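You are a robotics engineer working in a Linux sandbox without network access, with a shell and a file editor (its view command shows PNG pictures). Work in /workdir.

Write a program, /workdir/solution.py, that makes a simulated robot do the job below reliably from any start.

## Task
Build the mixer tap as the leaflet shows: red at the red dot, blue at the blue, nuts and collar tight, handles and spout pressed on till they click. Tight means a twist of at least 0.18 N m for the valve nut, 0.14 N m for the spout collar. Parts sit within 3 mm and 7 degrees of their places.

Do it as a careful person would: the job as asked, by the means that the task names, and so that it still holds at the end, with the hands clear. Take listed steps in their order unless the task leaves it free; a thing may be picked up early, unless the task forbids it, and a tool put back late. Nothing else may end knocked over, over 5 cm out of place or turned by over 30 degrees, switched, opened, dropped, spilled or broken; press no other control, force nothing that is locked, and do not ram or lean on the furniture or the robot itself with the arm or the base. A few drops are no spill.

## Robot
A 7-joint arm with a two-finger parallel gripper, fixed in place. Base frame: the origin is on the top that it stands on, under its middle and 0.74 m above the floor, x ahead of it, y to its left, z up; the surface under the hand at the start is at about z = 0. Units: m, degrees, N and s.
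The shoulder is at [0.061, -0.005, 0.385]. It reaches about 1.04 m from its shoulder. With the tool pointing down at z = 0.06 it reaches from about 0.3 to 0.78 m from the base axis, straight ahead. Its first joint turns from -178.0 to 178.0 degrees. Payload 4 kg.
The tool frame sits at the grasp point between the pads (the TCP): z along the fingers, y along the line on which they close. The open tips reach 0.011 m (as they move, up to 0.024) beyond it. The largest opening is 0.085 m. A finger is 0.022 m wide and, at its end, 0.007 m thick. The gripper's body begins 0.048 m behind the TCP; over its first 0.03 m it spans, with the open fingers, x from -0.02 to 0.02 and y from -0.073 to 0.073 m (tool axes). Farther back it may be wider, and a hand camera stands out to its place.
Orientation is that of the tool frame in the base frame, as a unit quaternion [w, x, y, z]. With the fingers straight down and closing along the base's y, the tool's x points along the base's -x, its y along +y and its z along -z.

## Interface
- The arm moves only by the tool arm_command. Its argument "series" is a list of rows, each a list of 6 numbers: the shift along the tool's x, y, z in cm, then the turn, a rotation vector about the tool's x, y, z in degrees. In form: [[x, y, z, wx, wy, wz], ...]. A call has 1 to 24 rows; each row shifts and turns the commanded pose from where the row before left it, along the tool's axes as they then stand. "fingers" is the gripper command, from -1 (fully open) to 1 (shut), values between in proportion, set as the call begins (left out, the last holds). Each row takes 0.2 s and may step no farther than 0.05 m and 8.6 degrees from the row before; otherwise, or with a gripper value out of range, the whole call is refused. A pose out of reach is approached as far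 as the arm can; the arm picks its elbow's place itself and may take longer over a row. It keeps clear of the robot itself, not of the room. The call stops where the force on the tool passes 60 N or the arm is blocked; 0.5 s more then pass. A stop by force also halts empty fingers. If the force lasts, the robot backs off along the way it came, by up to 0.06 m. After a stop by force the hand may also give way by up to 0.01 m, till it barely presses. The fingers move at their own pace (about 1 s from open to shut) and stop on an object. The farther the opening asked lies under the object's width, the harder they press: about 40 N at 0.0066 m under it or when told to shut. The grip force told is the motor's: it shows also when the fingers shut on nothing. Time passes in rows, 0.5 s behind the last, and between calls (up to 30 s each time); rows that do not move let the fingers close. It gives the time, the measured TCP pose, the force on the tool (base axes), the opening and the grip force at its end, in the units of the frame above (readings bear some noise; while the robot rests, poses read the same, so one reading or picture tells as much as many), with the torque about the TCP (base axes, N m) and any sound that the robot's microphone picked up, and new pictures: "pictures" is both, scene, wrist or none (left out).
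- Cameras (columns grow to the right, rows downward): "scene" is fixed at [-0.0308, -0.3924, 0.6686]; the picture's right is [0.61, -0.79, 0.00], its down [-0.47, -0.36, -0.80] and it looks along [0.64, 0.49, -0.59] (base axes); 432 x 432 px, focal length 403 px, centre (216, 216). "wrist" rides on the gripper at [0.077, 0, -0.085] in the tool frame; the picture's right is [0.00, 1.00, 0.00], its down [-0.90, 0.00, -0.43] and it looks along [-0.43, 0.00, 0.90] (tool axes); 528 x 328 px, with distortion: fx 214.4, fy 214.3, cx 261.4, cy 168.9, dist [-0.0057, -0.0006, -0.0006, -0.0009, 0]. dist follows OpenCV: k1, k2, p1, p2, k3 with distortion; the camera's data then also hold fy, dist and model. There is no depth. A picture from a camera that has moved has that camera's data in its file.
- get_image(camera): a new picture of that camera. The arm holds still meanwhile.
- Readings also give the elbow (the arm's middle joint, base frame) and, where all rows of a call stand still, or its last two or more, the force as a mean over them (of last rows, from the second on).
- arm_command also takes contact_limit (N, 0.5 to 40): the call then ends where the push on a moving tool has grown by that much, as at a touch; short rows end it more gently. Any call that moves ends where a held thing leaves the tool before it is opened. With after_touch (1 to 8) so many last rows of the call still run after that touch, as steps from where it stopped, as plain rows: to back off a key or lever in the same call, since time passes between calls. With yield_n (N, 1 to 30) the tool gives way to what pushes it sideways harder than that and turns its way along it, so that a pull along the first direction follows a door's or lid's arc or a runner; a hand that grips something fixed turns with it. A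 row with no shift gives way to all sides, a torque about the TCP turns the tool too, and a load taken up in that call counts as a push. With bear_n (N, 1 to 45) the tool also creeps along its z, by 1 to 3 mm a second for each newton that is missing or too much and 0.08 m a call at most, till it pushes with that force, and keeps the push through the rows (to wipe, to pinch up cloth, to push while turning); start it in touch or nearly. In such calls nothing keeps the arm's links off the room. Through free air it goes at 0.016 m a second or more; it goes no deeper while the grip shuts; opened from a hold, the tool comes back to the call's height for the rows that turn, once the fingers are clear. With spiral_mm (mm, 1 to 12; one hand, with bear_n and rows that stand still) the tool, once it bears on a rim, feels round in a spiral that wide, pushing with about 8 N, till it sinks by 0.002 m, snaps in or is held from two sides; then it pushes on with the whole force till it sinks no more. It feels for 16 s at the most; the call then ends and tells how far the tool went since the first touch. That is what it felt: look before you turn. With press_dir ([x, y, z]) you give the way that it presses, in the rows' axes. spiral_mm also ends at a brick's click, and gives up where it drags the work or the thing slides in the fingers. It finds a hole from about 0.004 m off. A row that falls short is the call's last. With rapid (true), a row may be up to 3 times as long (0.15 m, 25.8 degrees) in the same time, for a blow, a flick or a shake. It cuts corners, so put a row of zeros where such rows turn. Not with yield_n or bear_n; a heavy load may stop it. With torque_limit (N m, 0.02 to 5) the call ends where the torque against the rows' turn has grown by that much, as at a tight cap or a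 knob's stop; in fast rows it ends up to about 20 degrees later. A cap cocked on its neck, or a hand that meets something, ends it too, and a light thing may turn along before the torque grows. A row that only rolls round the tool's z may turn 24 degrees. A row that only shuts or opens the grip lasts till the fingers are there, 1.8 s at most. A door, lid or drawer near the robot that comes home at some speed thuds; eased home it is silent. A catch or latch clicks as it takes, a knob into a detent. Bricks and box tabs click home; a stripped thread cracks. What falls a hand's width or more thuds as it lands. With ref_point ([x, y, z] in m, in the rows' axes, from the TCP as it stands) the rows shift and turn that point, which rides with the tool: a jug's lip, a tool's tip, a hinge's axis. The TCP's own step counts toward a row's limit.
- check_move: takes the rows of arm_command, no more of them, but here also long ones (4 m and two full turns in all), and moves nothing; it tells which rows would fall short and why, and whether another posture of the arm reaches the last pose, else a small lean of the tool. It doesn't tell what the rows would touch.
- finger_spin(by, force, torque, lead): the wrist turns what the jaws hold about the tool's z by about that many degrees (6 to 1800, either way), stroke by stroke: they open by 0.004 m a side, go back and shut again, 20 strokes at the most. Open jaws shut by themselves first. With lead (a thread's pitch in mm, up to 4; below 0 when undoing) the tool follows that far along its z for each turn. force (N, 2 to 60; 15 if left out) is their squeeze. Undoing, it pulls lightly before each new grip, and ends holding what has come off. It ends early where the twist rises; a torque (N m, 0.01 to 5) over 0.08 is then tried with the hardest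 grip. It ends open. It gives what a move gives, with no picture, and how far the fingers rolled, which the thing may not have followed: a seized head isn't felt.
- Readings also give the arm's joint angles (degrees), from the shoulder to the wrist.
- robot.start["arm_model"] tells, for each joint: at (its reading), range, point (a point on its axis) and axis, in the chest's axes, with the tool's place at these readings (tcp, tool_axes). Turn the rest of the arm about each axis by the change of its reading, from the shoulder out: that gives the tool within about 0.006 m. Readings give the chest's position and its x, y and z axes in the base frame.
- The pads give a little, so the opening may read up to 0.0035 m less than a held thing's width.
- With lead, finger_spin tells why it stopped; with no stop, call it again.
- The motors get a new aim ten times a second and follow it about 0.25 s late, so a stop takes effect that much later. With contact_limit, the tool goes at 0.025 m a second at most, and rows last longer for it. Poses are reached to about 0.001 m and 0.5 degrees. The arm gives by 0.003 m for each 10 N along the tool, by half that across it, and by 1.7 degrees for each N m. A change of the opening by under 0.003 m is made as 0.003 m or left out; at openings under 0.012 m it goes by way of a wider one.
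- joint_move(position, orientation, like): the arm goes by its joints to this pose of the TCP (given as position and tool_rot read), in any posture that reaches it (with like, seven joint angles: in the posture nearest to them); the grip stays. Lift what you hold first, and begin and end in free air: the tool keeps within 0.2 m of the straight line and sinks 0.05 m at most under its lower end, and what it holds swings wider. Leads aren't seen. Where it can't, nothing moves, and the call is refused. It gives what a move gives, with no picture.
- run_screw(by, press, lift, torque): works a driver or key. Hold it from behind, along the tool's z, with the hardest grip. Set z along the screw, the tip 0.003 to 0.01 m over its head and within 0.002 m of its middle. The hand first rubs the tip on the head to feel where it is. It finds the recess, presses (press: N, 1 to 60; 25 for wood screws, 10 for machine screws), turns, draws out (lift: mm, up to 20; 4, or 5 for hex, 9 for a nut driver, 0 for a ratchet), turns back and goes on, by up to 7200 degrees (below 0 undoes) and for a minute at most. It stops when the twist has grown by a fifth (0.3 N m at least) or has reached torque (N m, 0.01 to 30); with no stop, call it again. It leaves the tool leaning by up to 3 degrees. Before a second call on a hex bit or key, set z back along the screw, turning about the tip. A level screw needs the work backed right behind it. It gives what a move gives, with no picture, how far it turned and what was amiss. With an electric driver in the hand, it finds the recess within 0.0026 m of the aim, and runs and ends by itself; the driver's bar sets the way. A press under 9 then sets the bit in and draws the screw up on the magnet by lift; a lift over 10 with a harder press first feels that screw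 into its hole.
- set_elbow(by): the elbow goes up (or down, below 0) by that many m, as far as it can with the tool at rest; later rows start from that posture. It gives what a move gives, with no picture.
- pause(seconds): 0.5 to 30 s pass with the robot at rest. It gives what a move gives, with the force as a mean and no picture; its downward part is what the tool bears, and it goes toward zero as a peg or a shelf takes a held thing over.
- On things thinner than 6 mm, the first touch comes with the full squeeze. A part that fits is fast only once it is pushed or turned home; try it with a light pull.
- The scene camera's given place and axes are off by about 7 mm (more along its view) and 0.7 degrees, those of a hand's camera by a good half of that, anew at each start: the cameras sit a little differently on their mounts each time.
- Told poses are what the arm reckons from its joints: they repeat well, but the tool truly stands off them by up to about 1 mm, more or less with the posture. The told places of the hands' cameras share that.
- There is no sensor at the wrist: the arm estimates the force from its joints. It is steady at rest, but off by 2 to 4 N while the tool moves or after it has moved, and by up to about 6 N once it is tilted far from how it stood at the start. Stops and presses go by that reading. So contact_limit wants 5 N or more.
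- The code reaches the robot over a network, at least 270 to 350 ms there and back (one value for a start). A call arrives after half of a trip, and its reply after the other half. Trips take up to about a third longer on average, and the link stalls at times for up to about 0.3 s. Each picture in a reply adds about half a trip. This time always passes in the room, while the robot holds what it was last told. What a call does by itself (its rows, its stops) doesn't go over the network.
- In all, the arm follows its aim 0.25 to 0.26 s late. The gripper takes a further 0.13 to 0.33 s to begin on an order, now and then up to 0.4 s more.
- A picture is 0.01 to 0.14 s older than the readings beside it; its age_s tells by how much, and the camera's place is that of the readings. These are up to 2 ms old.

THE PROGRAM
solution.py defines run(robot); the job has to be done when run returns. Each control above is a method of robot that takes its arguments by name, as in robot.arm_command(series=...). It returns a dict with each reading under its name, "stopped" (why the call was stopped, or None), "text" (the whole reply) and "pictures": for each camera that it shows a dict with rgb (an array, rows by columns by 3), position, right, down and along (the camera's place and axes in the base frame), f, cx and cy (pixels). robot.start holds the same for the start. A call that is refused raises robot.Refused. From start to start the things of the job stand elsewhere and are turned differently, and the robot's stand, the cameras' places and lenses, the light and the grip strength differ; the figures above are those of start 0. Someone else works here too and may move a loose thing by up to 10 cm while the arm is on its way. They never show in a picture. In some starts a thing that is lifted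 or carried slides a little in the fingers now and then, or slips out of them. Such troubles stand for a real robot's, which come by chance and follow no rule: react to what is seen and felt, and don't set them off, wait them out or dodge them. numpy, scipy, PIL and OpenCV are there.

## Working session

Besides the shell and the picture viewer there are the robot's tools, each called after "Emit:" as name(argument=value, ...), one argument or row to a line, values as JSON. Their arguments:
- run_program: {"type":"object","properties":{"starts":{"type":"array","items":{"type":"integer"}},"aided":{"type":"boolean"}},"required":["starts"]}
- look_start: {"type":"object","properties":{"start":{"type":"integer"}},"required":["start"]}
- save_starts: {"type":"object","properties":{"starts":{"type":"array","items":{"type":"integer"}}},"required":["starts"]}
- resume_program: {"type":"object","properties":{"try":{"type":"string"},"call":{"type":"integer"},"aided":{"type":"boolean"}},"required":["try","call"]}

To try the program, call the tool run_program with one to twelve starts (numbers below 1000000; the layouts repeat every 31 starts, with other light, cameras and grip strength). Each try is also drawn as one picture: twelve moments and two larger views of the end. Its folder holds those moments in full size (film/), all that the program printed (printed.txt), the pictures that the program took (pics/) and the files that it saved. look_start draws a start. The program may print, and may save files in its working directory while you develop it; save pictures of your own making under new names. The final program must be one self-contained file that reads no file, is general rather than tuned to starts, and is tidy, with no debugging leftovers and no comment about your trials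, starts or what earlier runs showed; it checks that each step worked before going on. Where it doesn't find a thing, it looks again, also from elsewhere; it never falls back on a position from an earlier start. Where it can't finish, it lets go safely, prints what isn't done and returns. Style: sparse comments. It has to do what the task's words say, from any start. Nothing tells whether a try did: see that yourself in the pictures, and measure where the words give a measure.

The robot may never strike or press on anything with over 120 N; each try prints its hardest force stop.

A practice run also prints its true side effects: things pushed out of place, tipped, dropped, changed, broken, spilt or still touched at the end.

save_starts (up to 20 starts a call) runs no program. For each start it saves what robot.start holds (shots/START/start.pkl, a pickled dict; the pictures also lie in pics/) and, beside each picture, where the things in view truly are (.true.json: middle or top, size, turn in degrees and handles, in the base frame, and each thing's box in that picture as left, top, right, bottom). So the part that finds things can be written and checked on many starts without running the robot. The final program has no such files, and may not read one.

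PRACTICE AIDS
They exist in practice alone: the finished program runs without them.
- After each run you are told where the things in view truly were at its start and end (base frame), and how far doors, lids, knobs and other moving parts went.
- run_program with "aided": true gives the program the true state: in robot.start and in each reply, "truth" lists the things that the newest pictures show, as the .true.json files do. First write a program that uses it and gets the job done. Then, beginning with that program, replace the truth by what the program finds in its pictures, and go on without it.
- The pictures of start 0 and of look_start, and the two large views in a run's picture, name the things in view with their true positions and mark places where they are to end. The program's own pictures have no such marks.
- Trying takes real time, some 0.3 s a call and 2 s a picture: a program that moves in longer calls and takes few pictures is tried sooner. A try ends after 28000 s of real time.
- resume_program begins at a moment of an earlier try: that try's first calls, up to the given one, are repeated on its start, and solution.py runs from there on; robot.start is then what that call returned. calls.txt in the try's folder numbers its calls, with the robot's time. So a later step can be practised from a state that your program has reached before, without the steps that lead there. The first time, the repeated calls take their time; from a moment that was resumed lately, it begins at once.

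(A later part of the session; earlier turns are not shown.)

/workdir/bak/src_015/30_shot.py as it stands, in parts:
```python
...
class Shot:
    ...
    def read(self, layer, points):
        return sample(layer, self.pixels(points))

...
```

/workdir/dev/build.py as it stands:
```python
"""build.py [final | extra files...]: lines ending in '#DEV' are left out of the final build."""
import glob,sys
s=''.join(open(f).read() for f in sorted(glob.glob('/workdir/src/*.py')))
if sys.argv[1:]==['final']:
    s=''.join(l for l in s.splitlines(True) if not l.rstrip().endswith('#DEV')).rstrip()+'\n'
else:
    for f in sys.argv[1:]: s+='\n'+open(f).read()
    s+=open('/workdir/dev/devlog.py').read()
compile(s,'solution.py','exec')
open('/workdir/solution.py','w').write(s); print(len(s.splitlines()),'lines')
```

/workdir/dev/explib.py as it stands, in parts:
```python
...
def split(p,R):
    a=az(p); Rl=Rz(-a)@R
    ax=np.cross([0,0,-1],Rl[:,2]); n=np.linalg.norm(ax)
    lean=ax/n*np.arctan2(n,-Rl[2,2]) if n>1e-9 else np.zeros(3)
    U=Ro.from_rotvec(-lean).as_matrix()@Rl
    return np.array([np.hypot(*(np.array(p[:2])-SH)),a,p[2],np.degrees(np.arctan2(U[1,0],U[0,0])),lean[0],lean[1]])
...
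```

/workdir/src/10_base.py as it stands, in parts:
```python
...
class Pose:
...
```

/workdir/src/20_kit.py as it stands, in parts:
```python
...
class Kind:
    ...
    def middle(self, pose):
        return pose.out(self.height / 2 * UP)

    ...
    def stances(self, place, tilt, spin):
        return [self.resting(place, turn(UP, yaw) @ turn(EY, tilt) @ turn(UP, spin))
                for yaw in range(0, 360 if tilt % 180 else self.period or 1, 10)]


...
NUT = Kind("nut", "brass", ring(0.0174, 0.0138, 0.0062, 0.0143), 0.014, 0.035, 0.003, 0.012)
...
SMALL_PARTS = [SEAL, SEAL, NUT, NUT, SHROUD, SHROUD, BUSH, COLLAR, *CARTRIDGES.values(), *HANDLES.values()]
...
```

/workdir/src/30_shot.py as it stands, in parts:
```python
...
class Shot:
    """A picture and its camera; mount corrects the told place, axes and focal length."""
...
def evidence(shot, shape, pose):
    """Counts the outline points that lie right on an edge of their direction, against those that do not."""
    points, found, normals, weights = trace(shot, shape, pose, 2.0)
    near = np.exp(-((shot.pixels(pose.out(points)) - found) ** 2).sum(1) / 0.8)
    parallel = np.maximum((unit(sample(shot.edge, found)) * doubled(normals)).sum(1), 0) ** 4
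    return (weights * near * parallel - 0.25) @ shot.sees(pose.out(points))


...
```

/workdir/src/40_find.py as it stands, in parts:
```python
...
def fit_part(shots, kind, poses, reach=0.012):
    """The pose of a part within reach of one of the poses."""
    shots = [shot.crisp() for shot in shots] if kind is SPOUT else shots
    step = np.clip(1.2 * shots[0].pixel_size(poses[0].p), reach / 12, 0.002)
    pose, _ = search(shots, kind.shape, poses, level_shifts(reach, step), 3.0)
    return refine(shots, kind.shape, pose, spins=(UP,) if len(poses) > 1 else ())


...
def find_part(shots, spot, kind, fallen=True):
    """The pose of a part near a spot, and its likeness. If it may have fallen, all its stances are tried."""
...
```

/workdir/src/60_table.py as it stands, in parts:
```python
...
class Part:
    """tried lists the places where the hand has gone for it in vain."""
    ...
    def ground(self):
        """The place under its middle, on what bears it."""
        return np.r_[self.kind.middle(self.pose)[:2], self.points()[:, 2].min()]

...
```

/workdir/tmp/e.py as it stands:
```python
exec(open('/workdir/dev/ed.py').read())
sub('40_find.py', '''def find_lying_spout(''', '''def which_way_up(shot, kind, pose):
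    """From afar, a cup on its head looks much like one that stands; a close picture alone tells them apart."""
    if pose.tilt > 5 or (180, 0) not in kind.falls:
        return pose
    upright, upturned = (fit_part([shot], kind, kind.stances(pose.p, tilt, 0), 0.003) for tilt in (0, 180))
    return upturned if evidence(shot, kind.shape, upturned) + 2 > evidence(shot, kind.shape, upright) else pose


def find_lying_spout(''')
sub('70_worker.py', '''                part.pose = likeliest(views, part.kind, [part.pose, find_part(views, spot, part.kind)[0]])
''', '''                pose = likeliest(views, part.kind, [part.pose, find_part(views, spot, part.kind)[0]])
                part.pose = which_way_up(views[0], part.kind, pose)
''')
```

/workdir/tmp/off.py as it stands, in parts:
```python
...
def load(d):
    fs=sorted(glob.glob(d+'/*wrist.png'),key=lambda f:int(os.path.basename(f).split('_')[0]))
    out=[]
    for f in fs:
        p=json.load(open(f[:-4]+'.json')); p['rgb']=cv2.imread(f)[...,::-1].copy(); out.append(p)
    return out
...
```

```bash
cd /workdir && sed -i "s/'40_find.py'/'40_find'/; s/'70_worker.py'/'70_worker'/" tmp/e.py && python tmp/e.py; diff -r src bak/src_055; cat > tmp/cup3.py <<'EOF'
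exec(open('/workdir/dev/lib.py').read())
K={k.name:k for k in SMALL_PARTS}
def shots(V,mount):
    out=[]
    for p,t,w in V:
        rgb=p['rgb'] if p['rgb'].ndim==3 else cv2.imdecode(p['rgb'],1)
        out.append(Shot(dict(p,rgb=rgb),mount,Pose(*t),w))
    return out
D=pickle.load(open('tmp/closedata.pkl','rb'))
cases=[(run,n,K[kind] if isinstance(kind,str) else kind,mount,spot,T and (T['name'],T['tilt'],T['centre']),V) for run,n,kind,mount,spot,T,V in D]
cases+=[('50022',c,NUT,mount,spot,('valve nut',180,spot),V) for c,mount,spot,V in pickle.load(open('tmp/nut50022.pkl','rb'))]
for run,n,kind,mount,spot,T,V in cases:
    if (180,0) not in kind.falls: continue
    v=shots(V,mount); pose=find_part(v,spot,kind)[0]; new=which_way_up(v[0],kind,pose)
    up,down=(fit_part(v[:1],kind,kind.stances(Part(kind,pose).ground(),a,0),0.003) for a in (0,180))
    print(run,n,kind.name,T and T[:2],round(pose.tilt),'->',round(new.tilt),'%.1f'%(evidence(v[0],kind.shape,down)-evidence(v[0],kind.shape,up)),T and np.round((kind.middle(new)-T[2])[:2]*1e3,1))
EOF
python tmp/cup3.py
```

```text
diff -r src/40_find.py bak/src_055/40_find.py
159,166d158
< def which_way_up(shot, kind, pose):
<     """From afar, a cup on its head looks much like one that stands; a close picture alone tells them apart."""
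<     if pose.tilt > 5 or (180, 0) not in kind.falls:
<         return pose
<     upright, upturned = (fit_part([shot], kind, kind.stances(pose.p, tilt, 0), 0.003) for tilt in (0, 180))
<     return upturned if evidence(shot, kind.shape, upturned) + 2 > evidence(shot, kind.shape, upright) else pose
< 
< 
diff -r src/70_worker.py bak/src_055/70_worker.py
162,163c162
<                 pose = likeliest(views, part.kind, [part.pose, find_part(views, spot, part.kind)[0]])
<                 part.pose = which_way_up(views[0], part.kind, pose)
---
>                 part.pose = likeliest(views, part.kind, [part.pose, find_part(views, spot, part.kind)[0]])
023_start26 404 nut ('valve nut', 0) 0 -> 0 -21.7 [ 0.7 -0.8]
023_start26 407 nut ('valve nut', 0) 0 -> 0 -23.4 [ 0.5 -0.3]
023_start26 497 nut None 180 -> 180 18.7 None
023_start26 575 nut ('valve nut', 180) 180 -> 180 21.5 [ 0.1 -0.5]
025_start23 460 shroud ('valve shroud', 0) 0 -> 0 -49.3 [0.7 0.2]
025_start46 362 collar ('spout collar', 0) 0 -> 0 -44.5 [0.6 0.5]
036_start43 246 nut ('valve nut', 0) 0 -> 0 -25.9 [1.6 0.4]
036_start61 226 nut ('valve nut', 0) 0 -> 0 -24.2 [ 0.1 -0.8]
037_start66 335 nut ('valve nut', 180) 180 -> 180 12.1 [-1.1  1. ]
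039_start68 271 nut ('valve nut', 0) 0 -> 0 -47.4 [ 1.5 -0.4]
039_start68 524 shroud None 180 -> 180 19.3 None
039_start69 230 nut ('valve nut', 0) 0 -> 0 -25.5 [-0.1 -0.8]
041_start73 196 nut ('valve nut', 0) 0 -> 0 -49.6 [0.7 0.2]
041_start73 199 nut ('valve nut', 0) 0 -> 0 -23.5 [0.7 0.6]
041_start73 512 shroud ('valve shroud', 0) 0 -> 0 -35.2 [0.4 1. ]
041_start74 451 shroud ('valve shroud', 0) 0 -> 0 -53.4 [-0.   0.7]
047_start91 538 shroud None 90 -> 90 -14.9 None
047_start91 568 shroud ('valve shroud', 180) 180 -> 180 23.4 [-1.7  0.2]
047_start91 607 shroud ('valve shroud', 180) 180 -> 180 16.6 [-1.9 -0.4]
047_start91 652 shroud None 90 -> 90 -9.2 None
047_start91 693 shroud None 90 -> 90 -13.6 None
047_start91 723 shroud None 90 -> 90 -18.8 None
047_start91 753 shroud None 90 -> 90 -21.4 None
047_start92 135 nut ('valve nut', 0) 0 -> 0 -45.7 [ 0.1 -0.2]
047_start92 526 shroud ('valve shroud', 0) 0 -> 0 -34.7 [-0.6  0.7]
047_start95 426 shroud ('valve shroud', 0) 0 -> 0 -21.8 [ 1.5 -0.2]
047_start95 464 shroud ('valve shroud', 0) 0 -> 0 -34.2 [1.2 0.2]
049_start91 68 shroud ('valve shroud', 90) 90 -> 90 -10.6 [-1.3  1. ]
049_start91 100 shroud None 90 -> 90 -17.7 None
049_start91 129 shroud ('valve shroud', 90) 90 -> 90 -11.1 [-0.1  3.4]
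50022 318 nut ('valve nut', 180) 0 -> 180 3.9 [ 1.5 -2.7]
50022 411 nut ('valve nut', 180) 0 -> 180 2.5 [ 0.6 -2.9]
50022 488 nut ('valve nut', 180) 0 -> 180 -0.0 [ 2.2 -1.7]
50022 524 nut ('valve nut', 180) 0 -> 180 1.1 [ 0.4 -3.7]
```

```bash
cd /workdir && sed -i 's/upturned) + 2 > evidence/upturned) + 3 > evidence/' src/40_find.py && python dev/build.py final && grep -n "DEV\|note(\|truth" solution.py; awk 'length>120' solution.py | wc -l; python -m pyflakes solution.py 2>/dev/null | head; cp -r src bak/src_058; cp solution.py bak/final_058.py; md5sum solution.py; cat dev/hidden.py; cat tmp/sheet.py; df -h /workdir | tail -1
```

```text
1805 lines
0
fdeb8885b7b524df04bab77815eadf9e  solution.py
"""hidden.py BATCH: after the cartridges, after the collar, at the end; and the view before each look round."""
import sys,glob,os,cv2,numpy as np
rows=[]; extra=[]
for run in sorted(glob.glob(f'/workdir/runs/{sys.argv[1]}_*')):
    gi=[int(l.split()[0]) for l in open(run+'/calls.txt') if 'get_image' in l]
    fs=sorted(glob.glob(run+'/pics/*.png'),key=lambda f:int(os.path.basename(f).split('_')[0]))[2:]
    def im(k):
        a=cv2.imread(fs[k])[20:280,134:394].copy(); cv2.putText(a,f'{run[-5:]} #{gi[k]}',(3,14),0,0.5,(0,255,255),1); return a
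    d=np.diff(gi); gaps=sorted(np.argsort(-d)[:3])
    rows.append(np.vstack([im(gaps[0]-3),im(gaps[-1]+1),im(len(gi)-1)]))
    k=20
    while k<len(d)-11:
        if (d[k:k+11]==2).all():
            k+= d[k+11]==2
            extra.append(np.hstack([im(k-1),im(k+12)])); k+=12
        k+=1
out=np.hstack(rows)
while len(extra)%3: extra.append(np.zeros((260,520,3),np.uint8))
for i in range(0,len(extra),3): out=np.vstack([out,np.hstack(extra[i:i+3])[:,:out.shape[1]]])
cv2.imwrite('/workdir/tmp/sheet.png',out)
import sys,glob,os,cv2,numpy as np
run=sys.argv[1]; calls=[int(a) for a in sys.argv[2:]]
gi=[int(l.split()[0]) for l in open(f'/workdir/runs/{run}/calls.txt') if 'get_image' in l]
fs=sorted(glob.glob(f'/workdir/runs/{run}/pics/*.png'),key=lambda f:int(os.path.basename(f).split('_')[0]))[2:]
print(len(gi),len(fs))
ims=[]
for c in calls:
    im=cv2.resize(cv2.imread(fs[gi.index(c)]),(528,328)); cv2.putText(im,f'call {c}',(5,18),0,0.6,(0,255,255),2); ims.append(im)
while len(ims)%3: ims.append(0*ims[0])
cv2.imwrite('/workdir/tmp/sheet.png',np.vstack([np.hstack(ims[i:i+3]) for i in range(0,len(ims),3)]))
/dev/vda        252G  6.1G   76G   8% /
```

Emit:
run_program(
  starts=[50022,50025,50026,50027,50028,50029],
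)

```text
start 50022: the program ran to its end; ended at 1065 s after 602 calls; force stops 0; side effects: none; picture: runs/058_start50022/film.png
truly, at the start (base frame, m): seat seal middle [0.359, 0.391, 0.007], turned 6.0 degrees; red cartridge middle [0.527, 0.171, 0.027], turned -34.0 degrees; valve shroud middle [0.354, 0.036, 0.014], turned -171.0 degrees; seat seal middle [0.653, 0.224, 0.007], turned 73.0 degrees; blue cartridge middle [0.289, 0.133, 0.027], turned -2.0 degrees; valve shroud middle [0.867, 0.369, 0.014], turned 179.0 degrees; spout bush middle [0.52, 0.111, 0.014], turned -117.0 degrees; valve nut middle [0.279, 0.332, 0.007], turned 131.0 degrees; red tap handle middle [0.285, 0.424, 0.014], turned -93.0 degrees; valve nut middle [0.823, 0.197, 0.007], turned 136.0 degrees; blue tap handle middle [0.758, 0.325, 0.014], turned 101.0 degrees; spout collar middle [0.443, 0.371, 0.007], turned 98.0 degrees; swan spout middle [0.57, 0.399, 0.089], turned -64.0 degrees
truly, at the end (base frame, m): valve shroud middle [0.436, 0.28, 0.074], turned -141.0 degrees; valve shroud middle [0.586, 0.28, 0.074], turned -130.0 degrees; red tap handle middle [0.435, 0.28, 0.104], turned -87.0 degrees; blue tap handle middle [0.585, 0.28, 0.104], turned 90.0 degrees; spout collar middle [0.51, 0.28, 0.071], turned 57.0 degrees; swan spout middle [0.509, 0.234, 0.129], turned -1.0 degrees; spout block middle [0.613, 0.42, 0.024], turned 25.0 degrees; leaflet middle [0.554, 0.597, 0.133], turned 2.0 degrees
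Trying the shroud again: stopped in row 11: the held thing left the tool; the commanded pose is now the measured one.
Trying the spout again: the spout is not where it was.
The tap is built.

start 50025: the program ran to its end; ended at 971 s after 571 calls; force stops 0; side effects: none; picture: runs/058_start50025/film.png
truly, at the start (base frame, m): seat seal middle [0.527, 0.288, 0.007], turned 13.0 degrees; red cartridge middle [0.912, 0.235, 0.027], turned 19.0 degrees; valve shroud middle [0.21, 0.277, 0.014], turned -22.0 degrees; seat seal middle [0.478, 0.309, 0.007], turned 169.0 degrees; blue cartridge middle [0.499, 0.135, 0.027], turned 123.0 degrees; valve shroud middle [0.729, 0.048, 0.014], turned -43.0 degrees; spout bush middle [0.52, 0.077, 0.014], turned -70.0 degrees; valve nut middle [0.26, 0.038, 0.007], turned -118.0 degrees; red tap handle middle [0.351, 0.244, 0.014], turned -94.0 degrees; valve nut middle [0.824, 0.258, 0.007], turned -14.0 degrees; blue tap handle middle [0.748, 0.205, 0.014], turned -84.0 degrees; spout collar middle [0.621, 0.338, 0.007], turned 12.0 degrees; swan spout middle [0.678, 0.35, 0.089], turned -78.0 degrees
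truly, at the end (base frame, m): valve shroud middle [0.635, 0.23, 0.074], turned -61.0 degrees; valve shroud middle [0.486, 0.23, 0.074], turned -14.0 degrees; red tap handle middle [0.485, 0.23, 0.104], turned -90.0 degrees; blue tap handle middle [0.634, 0.23, 0.104], turned -90.0 degrees; spout collar middle [0.56, 0.23, 0.071], turned 124.0 degrees; swan spout middle [0.561, 0.184, 0.129], turned 1.0 degrees; spout block middle [0.721, 0.361, 0.024], turned 9.0 degrees; leaflet middle [0.582, 0.542, 0.133], turned -7.0 degrees
The tap is built.

start 50026: the program ran to its end; ended at 939 s after 548 calls; force stops 0; side effects: none; picture: runs/058_start50026/film.png
truly, at the start (base frame, m): seat seal middle [0.405, 0.141, 0.007], turned 163.0 degrees; red cartridge middle [0.751, 0.32, 0.027], turned -58.0 degrees; valve shroud middle [0.332, 0.138, 0.014], turned -72.0 degrees; seat seal middle [0.568, 0.06, 0.007], turned 147.0 degrees; blue cartridge middle [0.375, 0.063, 0.027], turned -153.0 degrees; valve shroud middle [0.662, 0.114, 0.014], turned 35.0 degrees; spout bush middle [0.134, 0.33, 0.014], turned -70.0 degrees; valve nut middle [0.197, 0.062, 0.007], turned -155.0 degrees; red tap handle middle [0.231, 0.256, 0.014], turned 98.0 degrees; valve nut middle [0.732, 0.164, 0.007], turned -28.0 degrees; blue tap handle middle [0.657, 0.216, 0.014], turned -168.0 degrees; spout collar middle [0.393, 0.318, 0.007], turned 144.0 degrees; swan spout middle [0.499, 0.329, 0.089], turned -76.0 degrees; leaflet middle [0.532, 0.523, 0.133], turned 2.0 degrees; spout block middle [0.545, 0.34, 0.024], turned 14.0 degrees
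truly, at the end (base frame, m): valve shroud middle [0.385, 0.23, 0.074], turned -62.0 degrees; valve shroud middle [0.535, 0.23, 0.074], turned 55.0 degrees; red tap handle middle [0.386, 0.23, 0.104], turned 91.0 degrees; blue tap handle middle [0.535, 0.229, 0.104], turned 180.0 degrees; spout collar middle [0.46, 0.23, 0.071], turned 94.0 degrees; swan spout middle [0.46, 0.184, 0.129], turned 0.0 degrees; spout block middle [0.546, 0.339, 0.024], turned 11.0 degrees; leaflet middle [0.532, 0.523, 0.133], turned 2.0 degrees
The tap is built.

start 50027: the program ran to its end; ended at 1244 s after 713 calls; force stops 0; side effects: none; picture: runs/058_start50027/film.png
truly, at the start (base frame, m): seat seal middle [0.46, 0.069, 0.007], turned -16.0 degrees; red cartridge middle [0.713, 0.259, 0.027], turned -67.0 degrees; valve shroud middle [0.233, 0.106, 0.014], turned -65.0 degrees; seat seal middle [0.726, 0.324, 0.007], turned 2.0 degrees; blue cartridge middle [0.502, 0.125, 0.027], turned -157.0 degrees; valve shroud middle [0.658, 0.152, 0.014], turned -114.0 degrees; spout bush middle [0.172, 0.232, 0.014], turned 160.0 degrees; valve nut middle [0.136, 0.29, 0.007], turned 80.0 degrees; red tap handle middle [0.3, 0.337, 0.014], turned 26.0 degrees; valve nut middle [0.757, 0.155, 0.007], turned -6.0 degrees; blue tap handle middle [0.661, 0.36, 0.014], turned -106.0 degrees; spout collar middle [0.387, 0.33, 0.007], turned 135.0 degrees; swan spout middle [0.502, 0.347, 0.089], turned -100.0 degrees; spout block middle [0.549, 0.338, 0.024], turned -10.0 degrees; leaflet middle [0.55, 0.518, 0.133], turned 3.0 degrees
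truly, at the end (base frame, m): valve shroud middle [0.536, 0.23, 0.074], turned -66.0 degrees; valve shroud middle [0.385, 0.23, 0.074], turned -85.0 degrees; red tap handle middle [0.385, 0.23, 0.104], turned 0.0 degrees; blue tap handle middle [0.535, 0.23, 0.104], turned 0.0 degrees; spout collar middle [0.46, 0.23, 0.071], turned 99.0 degrees; swan spout middle [0.461, 0.184, 0.129], turned 1.0 degrees; spout block middle [0.551, 0.339, 0.024], turned -11.0 degrees; leaflet middle [0.55, 0.518, 0.133], turned 3.0 degrees
Trying the nut again: stopped in row 4: the held thing left the tool; the commanded pose is now the measured one.
Trying the nut again: stopped in row 1: the held thing left the tool; the commanded pose is now the measured one.
The tap is built.

start 50028: the program ran to its end; ended at 1257 s after 706 calls; force stops 0; side effects: none; picture: runs/058_start50028/film.png
truly, at the start (base frame, m): seat seal middle [0.433, -0.001, 0.007], turned -144.0 degrees; red cartridge middle [0.798, 0.356, 0.027], turned -20.0 degrees; valve shroud middle [0.31, 0.358, 0.014], turned -73.0 degrees; seat seal middle [0.567, 0.081, 0.007], turned 166.0 degrees; blue cartridge middle [0.245, 0.373, 0.027], turned -71.0 degrees; valve shroud middle [0.482, 0.139, 0.014], turned -10.0 degrees; spout bush middle [0.395, 0.123, 0.014], turned -144.0 degrees; valve nut middle [0.332, 0.013, 0.007], turned 105.0 degrees; red tap handle middle [0.297, 0.17, 0.014], turned 112.0 degrees; valve nut middle [0.767, 0.204, 0.007], turned -153.0 degrees; blue tap handle middle [0.656, 0.377, 0.014], turned -104.0 degrees; spout collar middle [0.308, 0.278, 0.007], turned -38.0 degrees; swan spout middle [0.506, 0.377, 0.089], turned -72.0 degrees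; leaflet middle [0.497, 0.555, 0.133], turned 1.0 degrees; spout block middle [0.551, 0.392, 0.024], turned 18.0 degrees
truly, at the end (base frame, m): valve shroud middle [0.585, 0.229, 0.074], turned -112.0 degrees; valve shroud middle [0.435, 0.23, 0.074], turned -38.0 degrees; red tap handle middle [0.435, 0.23, 0.104], turned 91.0 degrees; blue tap handle middle [0.584, 0.229, 0.104], turned -90.0 degrees; spout collar middle [0.51, 0.23, 0.071], turned -55.0 degrees; swan spout middle [0.51, 0.184, 0.129], turned 0.0 degrees; spout block middle [0.552, 0.39, 0.024], turned 17.0 degrees; leaflet middle [0.497, 0.555, 0.133], turned 1.0 degrees
Trying the nut again: the nut is not where it was.
Trying the nut again: the nut does not find its seat.
Trying the nut again: stopped in row 5: the held thing left the tool; the commanded pose is now the measured one.
Trying the nut again: stopped in row 1: the held thing left the tool; the commanded pose is now the measured one.
The tap is built.

start 50029: the program ran to its end; ended at 1151 s after 651 calls; force stops 0; side effects: none; picture: runs/058_start50029/film.png
truly, at the start (base frame, m): seat seal middle [0.337, 0.052, 0.007], turned 124.0 degrees; red cartridge middle [0.749, 0.213, 0.027], turned -35.0 degrees; valve shroud middle [0.623, 0.072, 0.014], turned 96.0 degrees; seat seal middle [0.829, 0.114, 0.007], turned 100.0 degrees; blue cartridge middle [0.227, 0.257, 0.027], turned -124.0 degrees; valve shroud middle [0.845, 0.179, 0.014], turned -114.0 degrees; spout bush middle [0.481, 0.078, 0.014], turned 1.0 degrees; valve nut middle [0.354, -0.054, 0.007], turned 40.0 degrees; red tap handle middle [0.332, 0.262, 0.014], turned -54.0 degrees; valve nut middle [0.745,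 -0.031, 0.007], turned 113.0 degrees; blue tap handle middle [0.844, 0.288, 0.014], turned -126.0 degrees; spout collar middle [0.471, 0.27, 0.007], turned -154.0 degrees; swan spout middle [0.646, 0.283, 0.089], turned -76.0 degrees
truly, at the end (base frame, m): valve shroud middle [0.486, 0.18, 0.074], turned 96.0 degrees; valve shroud middle [0.635, 0.18, 0.074], turned -124.0 degrees; red tap handle middle [0.485, 0.18, 0.104], turned -90.0 degrees; blue tap handle middle [0.634, 0.18, 0.104], turned -90.0 degrees; spout collar middle [0.56, 0.18, 0.071], turned -177.0 degrees; swan spout middle [0.56, 0.134, 0.129], turned -1.0 degrees; spout block middle [0.692, 0.294, 0.024], turned 13.0 degrees; leaflet middle [0.564, 0.502, 0.133], turned 3.0 degrees
Trying the seal again: stopped in row 8: the held thing left the tool; the commanded pose is now the measured one.
The tap is built.
```

```bash
cd /workdir && python dev/hidden.py 058
```

```text
(no output)
```

View /workdir/tmp/sheet.png

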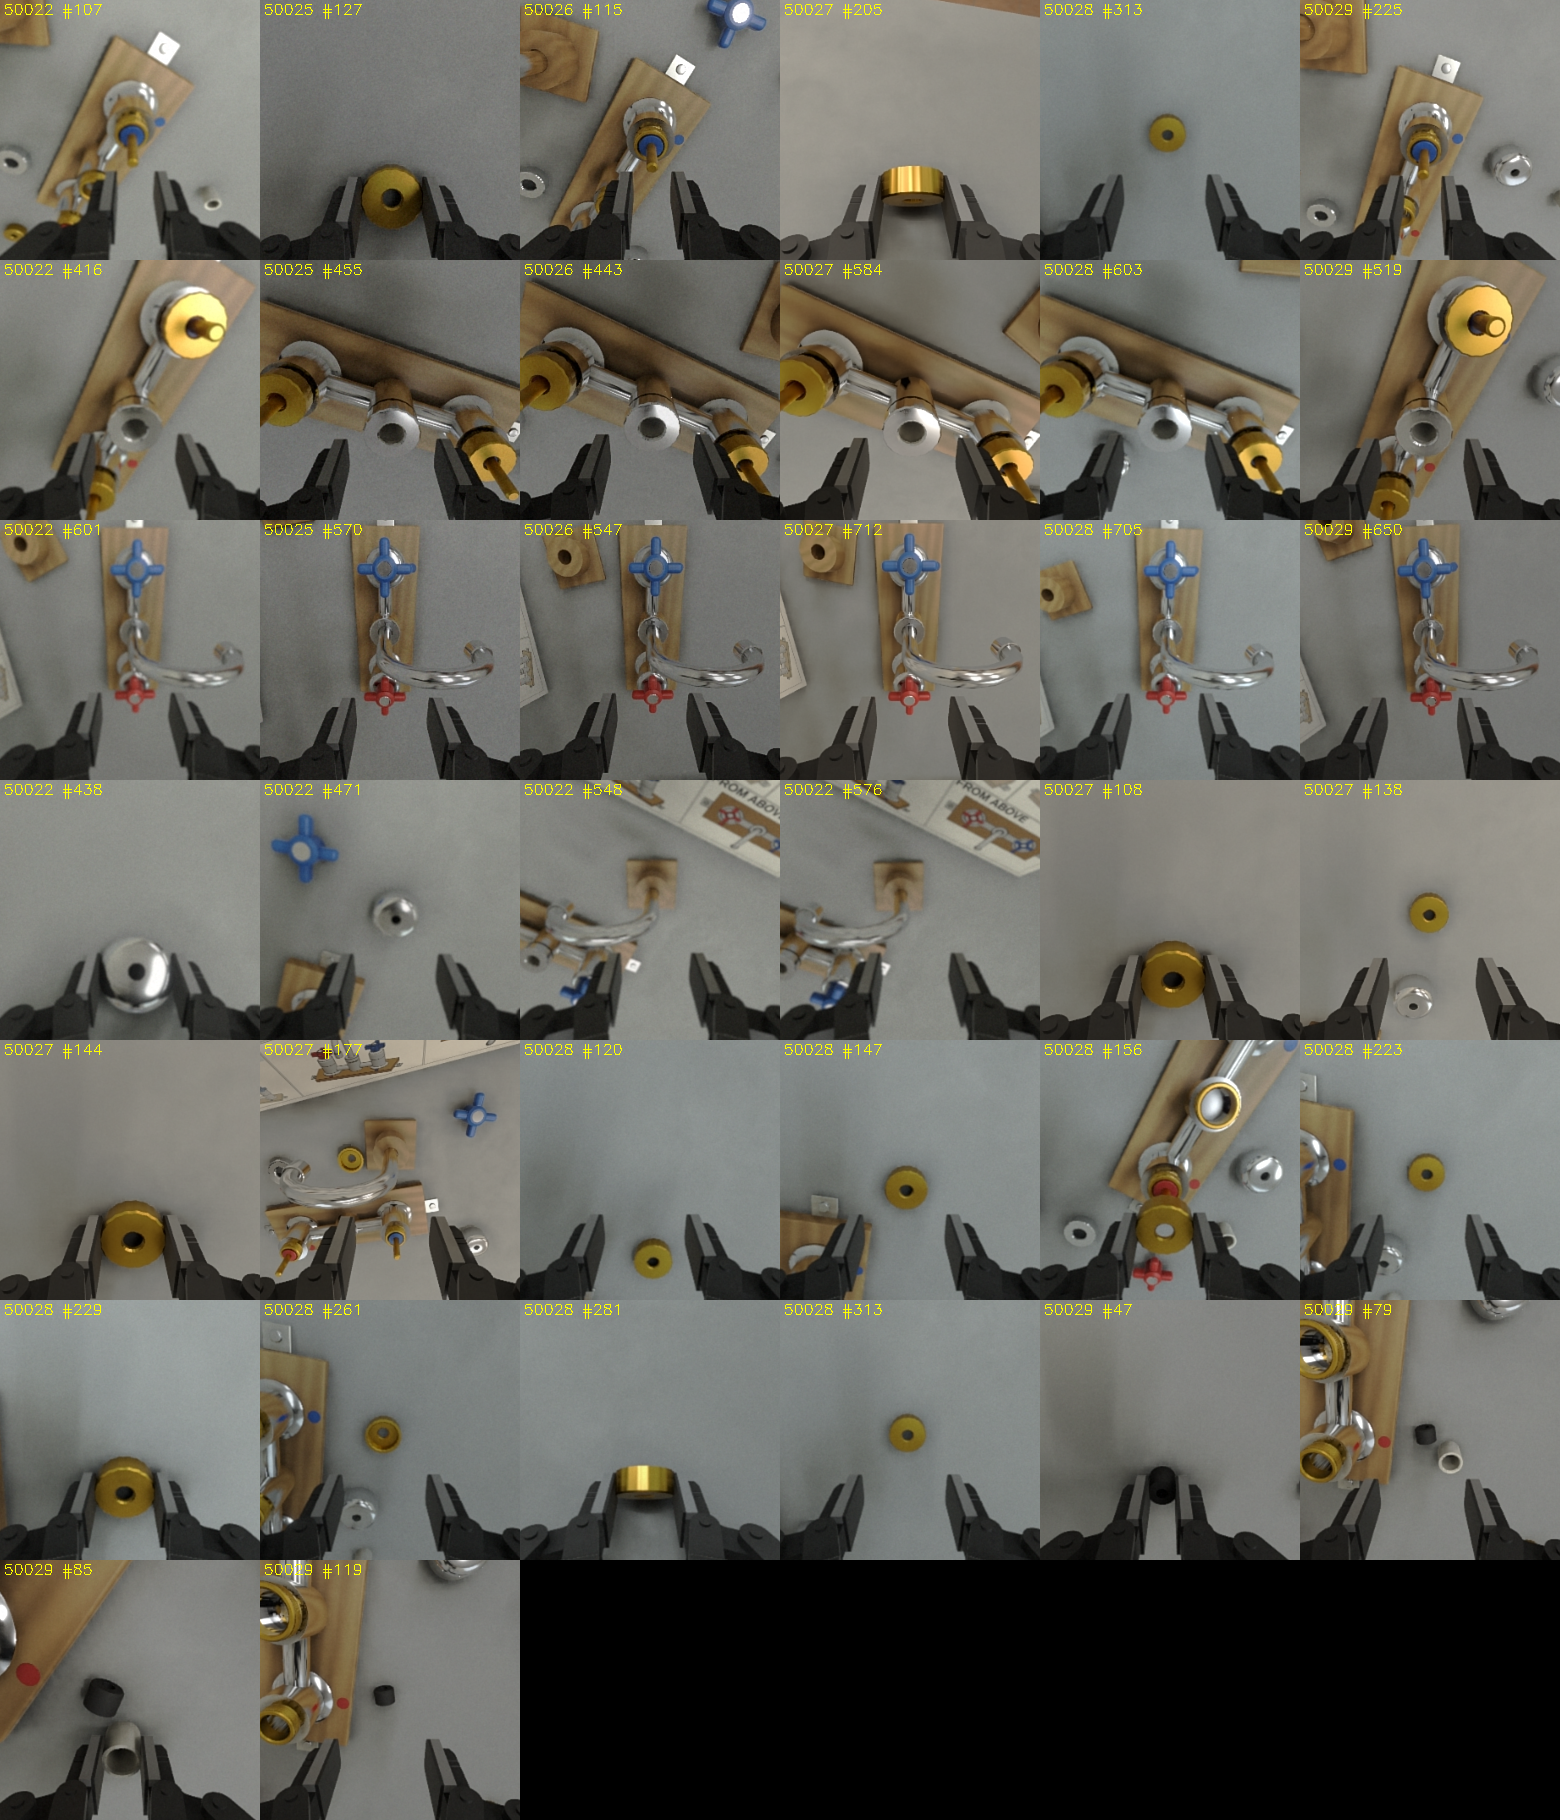

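```bash
cd /workdir && sed -n 146,200p runs/058_start50028/calls.txt | cut -c1-230; python tmp/sheet.py 058_start50028 147 151 156 223
```

```text
146 252.7 s arm_command
147 253.0 s get_image
148 256.6 s arm_command
149 258.8 s arm_command
150 260.5 s arm_command
151 260.8 s get_image
152 262.7 s arm_command
153 263.1 s check_move
154 267.9 s arm_command
155 269.4 s arm_command
156 269.8 s get_image
157 271.4 s arm_command
158 275.5 s arm_command
159 276.9 s arm_command
160 278.2 s arm_command
161 279.6 s arm_command
162 281.3 s arm_command
163 282.7 s arm_command
164 284.0 s arm_command
165 285.6 s arm_command
166 287.2 s arm_command
167 288.7 s arm_command
168 290.1 s arm_command
169 291.7 s arm_command
170 293.3 s arm_command
171 294.7 s arm_command
172 296.2 s arm_command
173 297.6 s arm_command
174 298.9 s arm_command
175 300.4 s arm_command
176 302.0 s arm_command
177 303.4 s arm_command
178 304.9 s arm_command
179 306.3 s arm_command
180 307.9 s arm_command
181 309.4 s arm_command
182 310.7 s arm_command
183 312.2 s arm_command
184 313.9 s arm_command
185 315.4 s arm_command
186 316.8 s arm_command
187 318.2 s arm_command
188 319.9 s arm_command
189 321.5 s arm_command
190 323.2 s arm_command
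191 324.5 s check_move
192 329.4 s arm_command
193 330.8 s arm_command
194 332.9 s arm_command
195 334.3 s arm_command
196 335.8 s arm_command
197 341.8 s arm_command
198 342.1 s get_image
199 345.0 s arm_command
200 345.3 s get_image
132 132
```

```bash
cd /workdir && python - <<'EOF'
import glob,os,cv2,numpy as np
run='runs/058_start50028'
gi=[int(l.split()[0]) for l in open(run+'/calls.txt') if 'get_image' in l]
fs=sorted(glob.glob(run+'/pics/*.png'),key=lambda f:int(os.path.basename(f).split('_')[0]))[2:]
print([g for g in gi if 305<g<440])
ims=[]
for c in [147,151,156]+[g for g in gi if 313<g<440][:3]:
    im=cv2.resize(cv2.imread(fs[gi.index(c)])[110:280,176:346],None,fx=3,fy=3,interpolation=cv2.INTER_CUBIC); cv2.putText(im,f'call {c}',(5,18),0,0.6,(0,255,255),2); ims.append(im)
cv2.imwrite('tmp/sheet.png',np.vstack([np.hstack(ims[:3]),np.hstack(ims[3:])]))
EOF
```

```text
[306, 308, 310, 313, 316, 319, 323, 398, 401, 405, 409]
```

View /workdir/tmp/sheet.png

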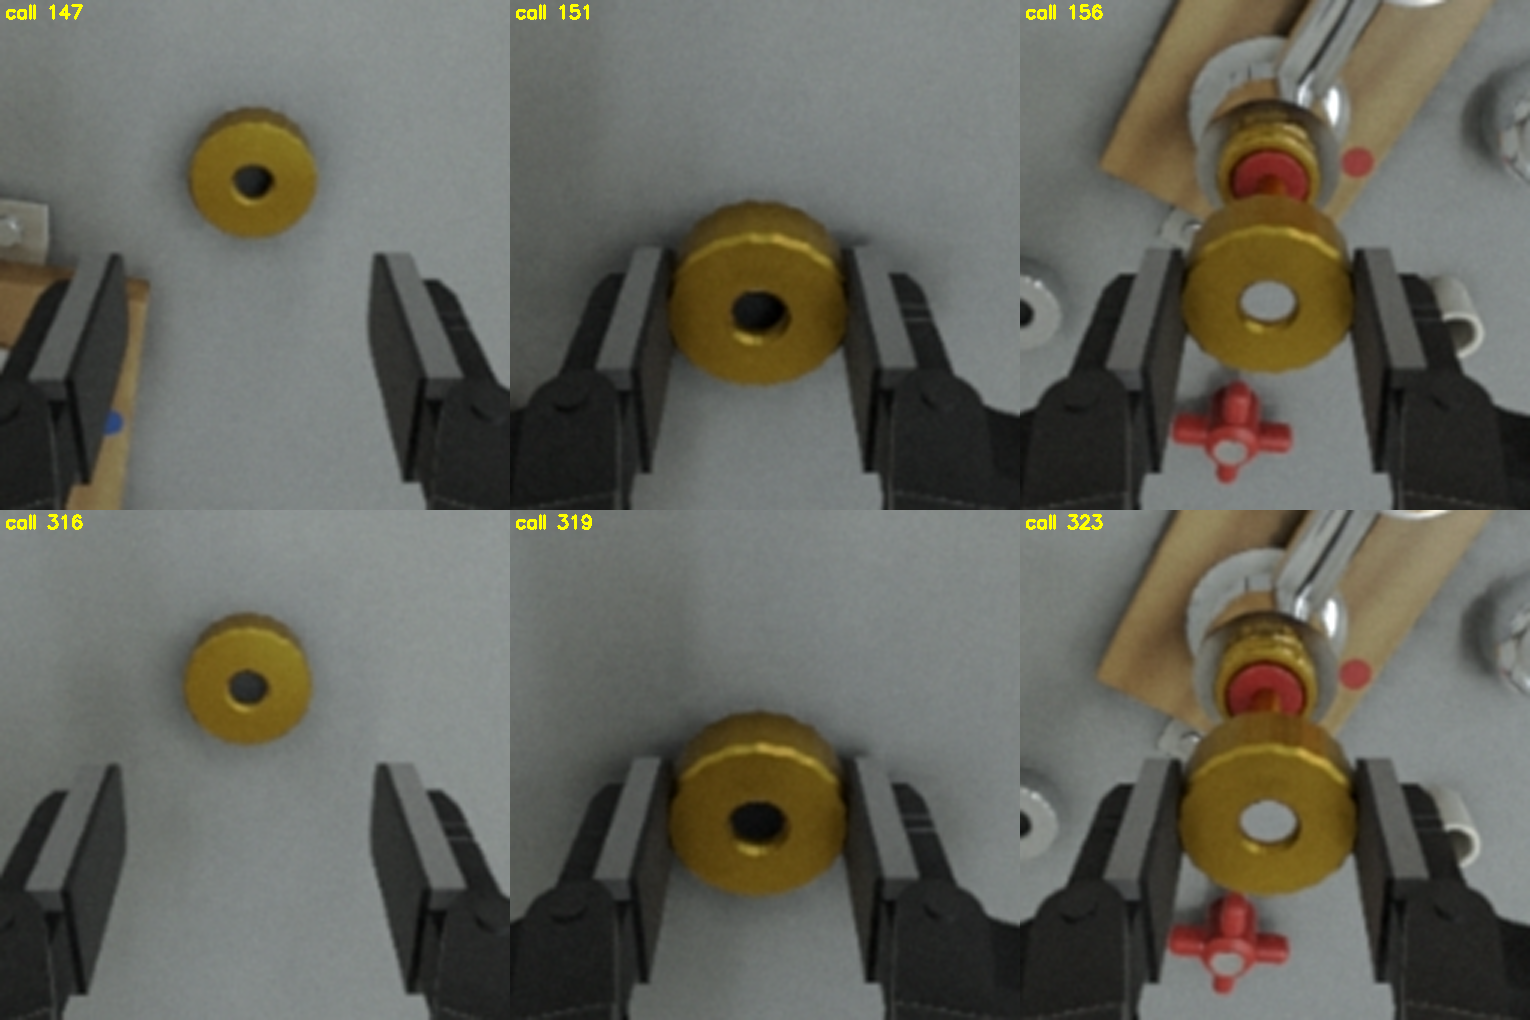

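Emit:
run_program(
  starts=[50030,50031,50032,50033,50034,50035],
)

```text
start 50030: the program ran to its end; ended at 960 s after 554 calls; force stops 0; side effects: none; picture: runs/059_start50030/film.png
truly, at the start (base frame, m): seat seal middle [0.227, 0.314, 0.007], turned -174.0 degrees; red cartridge middle [0.701, 0.336, 0.027], turned 159.0 degrees; valve shroud middle [0.317, 0.388, 0.014], turned -81.0 degrees; seat seal middle [0.793, 0.231, 0.007], turned 117.0 degrees; blue cartridge middle [0.335, 0.097, 0.027], turned -39.0 degrees; valve shroud middle [0.602, 0.059, 0.014], turned 19.0 degrees; spout bush middle [0.332, 0.159, 0.014], turned 63.0 degrees; valve nut middle [0.164, 0.074, 0.007], turned -149.0 degrees; red tap handle middle [0.19, 0.231, 0.014], turned -126.0 degrees; valve nut middle [0.676, 0.263, 0.007], turned -166.0 degrees; blue tap handle middle [0.696, 0.396, 0.014], turned 96.0 degrees; spout collar middle [0.32, 0.317, 0.007], turned -75.0 degrees; swan spout middle [0.522, 0.323, 0.089], turned -71.0 degrees
truly, at the end (base frame, m): valve shroud middle [0.385, 0.23, 0.074], turned -101.0 degrees; valve shroud middle [0.535, 0.23, 0.074], turned 39.0 degrees; red tap handle middle [0.386, 0.23, 0.104], turned -90.0 degrees; blue tap handle middle [0.535, 0.23, 0.104], turned 90.0 degrees; spout collar middle [0.46, 0.23, 0.071], turned -105.0 degrees; swan spout middle [0.46, 0.184, 0.129], turned -1.0 degrees; spout block middle [0.567, 0.338, 0.024], turned 18.0 degrees; leaflet middle [0.576, 0.544, 0.133], turned 1.0 degrees
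The tap is built.

start 50031: the program ran to its end; ended at 940 s after 490 calls; force stops 0; side effects: none; picture: runs/059_start50031/film.png
truly, at the start (base frame, m): seat seal middle [0.376, 0.389, 0.007], turned -49.0 degrees; red cartridge middle [0.885, 0.079, 0.027], turned 77.0 degrees; valve shroud middle [0.397, 0.155, 0.014], turned 65.0 degrees; seat seal middle [0.551, 0.137, 0.007], turned 15.0 degrees; blue cartridge middle [0.293, 0.308, 0.027], turned -52.0 degrees; valve shroud middle [0.686, 0.016, 0.014], turned -106.0 degrees; spout bush middle [0.409, -0.019, 0.014], turned -54.0 degrees; valve nut middle [0.282, 0.081, 0.007], turned -163.0 degrees; red tap handle middle [0.454, 0.33, 0.014], turned 92.0 degrees; valve nut middle [0.849, 0.199, 0.007], turned 80.0 degrees; blue tap handle middle [0.846, 0.316, 0.014], turned 153.0 degrees; spout collar middle [0.531, 0.335, 0.007], turned 29.0 degrees; swan spout middle [0.643, 0.378, 0.089], turned -118.0 degrees
truly, at the end (base frame, m): valve shroud middle [0.485, 0.23, 0.074], turned 76.0 degrees; valve shroud middle [0.635, 0.23, 0.074], turned -86.0 degrees; red tap handle middle [0.485, 0.23, 0.104], turned 90.0 degrees; blue tap handle middle [0.635, 0.23, 0.104], turned -90.0 degrees; spout collar middle [0.56, 0.23, 0.071], turned 67.0 degrees; swan spout middle [0.561, 0.184, 0.129], turned 1.0 degrees; spout block middle [0.684, 0.355, 0.024], turned -28.0 degrees; leaflet middle [0.55, 0.563, 0.133], turned 1.0 degrees
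The tap is built.

start 50032: the program ran to its end; ended at 971 s after 563 calls; force stops 0; side effects: none; picture: runs/059_start50032/film.png
truly, at the start (base frame, m): seat seal middle [0.533, 0.015, 0.007], turned 147.0 degrees; red cartridge middle [0.564, 0.137, 0.027], turned 40.0 degrees; valve shroud middle [0.191, 0.173, 0.014], turned -135.0 degrees; seat seal middle [0.532, 0.231, 0.007], turned -134.0 degrees; blue cartridge middle [0.299, 0.055, 0.027], turned -106.0 degrees; valve shroud middle [0.66, 0.527, 0.014], turned 132.0 degrees; spout bush middle [0.626, 0.32, 0.014], turned -92.0 degrees; valve nut middle [0.396, -0.046, 0.007], turned -90.0 degrees; red tap handle middle [0.255, 0.23, 0.014], turned 144.0 degrees; valve nut middle [0.58, 0.498, 0.007], turned -142.0 degrees; blue tap handle middle [0.555, 0.569, 0.014], turned -44.0 degrees; spout collar middle [0.327, 0.294, 0.007], turned 49.0 degrees; swan spout middle [0.381, 0.391, 0.089], turned -66.0 degrees; spout block middle [0.424, 0.41, 0.024], turned 24.0 degrees; leaflet middle [0.214, 0.461, 0.133], turned 44.0 degrees
truly, at the end (base frame, m): valve shroud middle [0.392, 0.223, 0.074], turned -140.0 degrees; valve shroud middle [0.499, 0.329, 0.074], turned 128.0 degrees; red tap handle middle [0.393, 0.222, 0.104], turned 45.0 degrees; blue tap handle middle [0.498, 0.328, 0.104], turned -135.0 degrees; spout collar middle [0.445, 0.276, 0.071], turned -41.0 degrees; swan spout middle [0.477, 0.243, 0.129], turned 44.0 degrees; spout block middle [0.424, 0.411, 0.024], turned 24.0 degrees; leaflet middle [0.214, 0.461, 0.133], turned 44.0 degrees
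The tap is built.

start 50033: the program ran to its end; ended at 1059 s after 585 calls; force stops 0; side effects: none; picture: runs/059_start50033/film.png
truly, at the start (base frame, m): seat seal middle [0.485, 0.151, 0.007], turned 123.0 degrees; red cartridge middle [0.521, 0.253, 0.027], turned -93.0 degrees; valve shroud middle [0.208, -0.035, 0.014], turned 56.0 degrees; seat seal middle [0.638, 0.185, 0.007], turned -9.0 degrees; blue cartridge middle [0.434, 0.11, 0.027], turned -118.0 degrees; valve shroud middle [0.575, 0.354, 0.014], turned -78.0 degrees; spout bush middle [0.449, 0.015, 0.014], turned 172.0 degrees; valve nut middle [0.421, -0.101, 0.007], turned -35.0 degrees; red tap handle middle [0.244, 0.055, 0.014], turned 70.0 degrees; valve nut middle [0.686, 0.467, 0.007], turned -90.0 degrees; blue tap handle middle [0.413, 0.415, 0.014], turned -4.0 degrees; spout collar middle [0.168, 0.265, 0.007], turned 25.0 degrees; swan spout middle [0.221, 0.289, 0.089], turned -65.0 degrees; leaflet middle [0.143, 0.44, 0.133], turned 45.0 degrees; spout block middle [0.264, 0.308, 0.024], turned 25.0 degrees
truly, at the end (base frame, m): valve shroud middle [0.428, 0.258, 0.074], turned 111.0 degrees; valve shroud middle [0.322, 0.152, 0.074], turned -73.0 degrees; red tap handle middle [0.321, 0.153, 0.104], turned 46.0 degrees; blue tap handle middle [0.428, 0.258, 0.104], turned -44.0 degrees; spout collar middle [0.375, 0.205, 0.071], turned -85.0 degrees; swan spout middle [0.406, 0.172, 0.129], turned 44.0 degrees; spout block middle [0.263, 0.309, 0.024], turned 23.0 degrees; leaflet middle [0.143, 0.44, 0.133], turned 45.0 degrees
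Trying the seal again: the fingers did not get the seal.
The tap is built.

start 50034: the program ran to its end; ended at 1038 s after 601 calls; force stops 0; side effects: none; picture: runs/059_start50034/film.png
truly, at the start (base frame, m): seat seal middle [0.286, 0.283, 0.007], turned -114.0 degrees; red cartridge middle [0.498, 0.12, 0.027], turned 86.0 degrees; valve shroud middle [0.284, 0.17, 0.014], turned -7.0 degrees; seat seal middle [0.462, 0.111, 0.007], turned -2.0 degrees; blue cartridge middle [0.221, 0.275, 0.027], turned 82.0 degrees; valve shroud middle [0.688, 0.078, 0.014], turned 121.0 degrees; spout bush middle [0.622, 0.091, 0.014], turned -73.0 degrees; valve nut middle [0.268, 0.057, 0.007], turned 13.0 degrees; red tap handle middle [0.285, 0.363, 0.014], turned -55.0 degrees; valve nut middle [0.804, 0.037, 0.007], turned 50.0 degrees; blue tap handle middle [0.713, 0.285, 0.014], turned -134.0 degrees; spout collar middle [0.467, 0.41, 0.007], turned 173.0 degrees; swan spout middle [0.572, 0.34, 0.089], turned -98.0 degrees; leaflet middle [0.523, 0.559, 0.133], turned 1.0 degrees
truly, at the end (base frame, m): valve shroud middle [0.585, 0.23, 0.074], turned -27.0 degrees; valve shroud middle [0.435, 0.23, 0.074], turned 140.0 degrees; red tap handle middle [0.435, 0.23, 0.104], turned -90.0 degrees; blue tap handle middle [0.585, 0.23, 0.104], turned -90.0 degrees; spout collar middle [0.51, 0.23, 0.071], turned 63.0 degrees; swan spout middle [0.511, 0.184, 0.129], turned 1.0 degrees; spout block middle [0.62, 0.335, 0.024], turned -7.0 degrees; leaflet middle [0.523, 0.559, 0.133], turned 1.0 degrees
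Trying the seal again: the fingers did not get the seal.
The tap is built.

start 50035: the program ran to its end; ended at 1303 s after 604 calls; force stops 0; side effects: none; picture: runs/059_start50035/film.png
truly, at the start (base frame, m): seat seal middle [0.43, 0.404, 0.007], turned 36.0 degrees; red cartridge middle [0.593, 0.179, 0.027], turned 117.0 degrees; valve shroud middle [0.522, 0.154, 0.014], turned 102.0 degrees; seat seal middle [0.419, 0.202, 0.007], turned 91.0 degrees; blue cartridge middle [0.557, 0.092, 0.027], turned 44.0 degrees; valve shroud middle [0.698, 0.141, 0.014], turned 9.0 degrees; spout bush middle [0.633, 0.117, 0.014], turned 180.0 degrees; valve nut middle [0.37, 0.278, 0.007], turned -77.0 degrees; red tap handle middle [0.365, 0.354, 0.014], turned -119.0 degrees; valve nut middle [0.795, 0.18, 0.007], turned 135.0 degrees; blue tap handle middle [0.792, 0.263, 0.014], turned -153.0 degrees; spout collar middle [0.521, 0.419, 0.007], turned 160.0 degrees; swan spout middle [0.654, 0.394, 0.089], turned -103.0 degrees; spout block middle [0.7, 0.383, 0.024], turned -13.0 degrees
truly, at the end (base frame, m): 
Trying the seal again: the fingers did not get the seal.
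Trying the red cartridge again: stopped in row 7: the held thing left the tool; the commanded pose is now the measured one.
Trying the nut again: stopped in row 6: the held thing left the tool; the commanded pose is now the measured one.
Trying the nut again: the hand cannot get at the nut.
Trying the nut again: the hand cannot get at the nut.
Trying the nut again: the hand cannot get at the nut.
Trying the nut again: the hand cannot get at the nut.
Trying the nut again: the hand cannot get at the nut.
Trying the nut again: the hand cannot get at the nut.
Trying the nut again: the hand cannot get at the nut.
Trying the nut again: no nut is to be seen.
Trying the nut again: the hand cannot get at the nut.
Trying the nut again: no nut is to be seen.
Stopped: the hand cannot get at the nut. Not done: nut, bush, collar, shroud, shroud, red handle, blue handle, spout.
```

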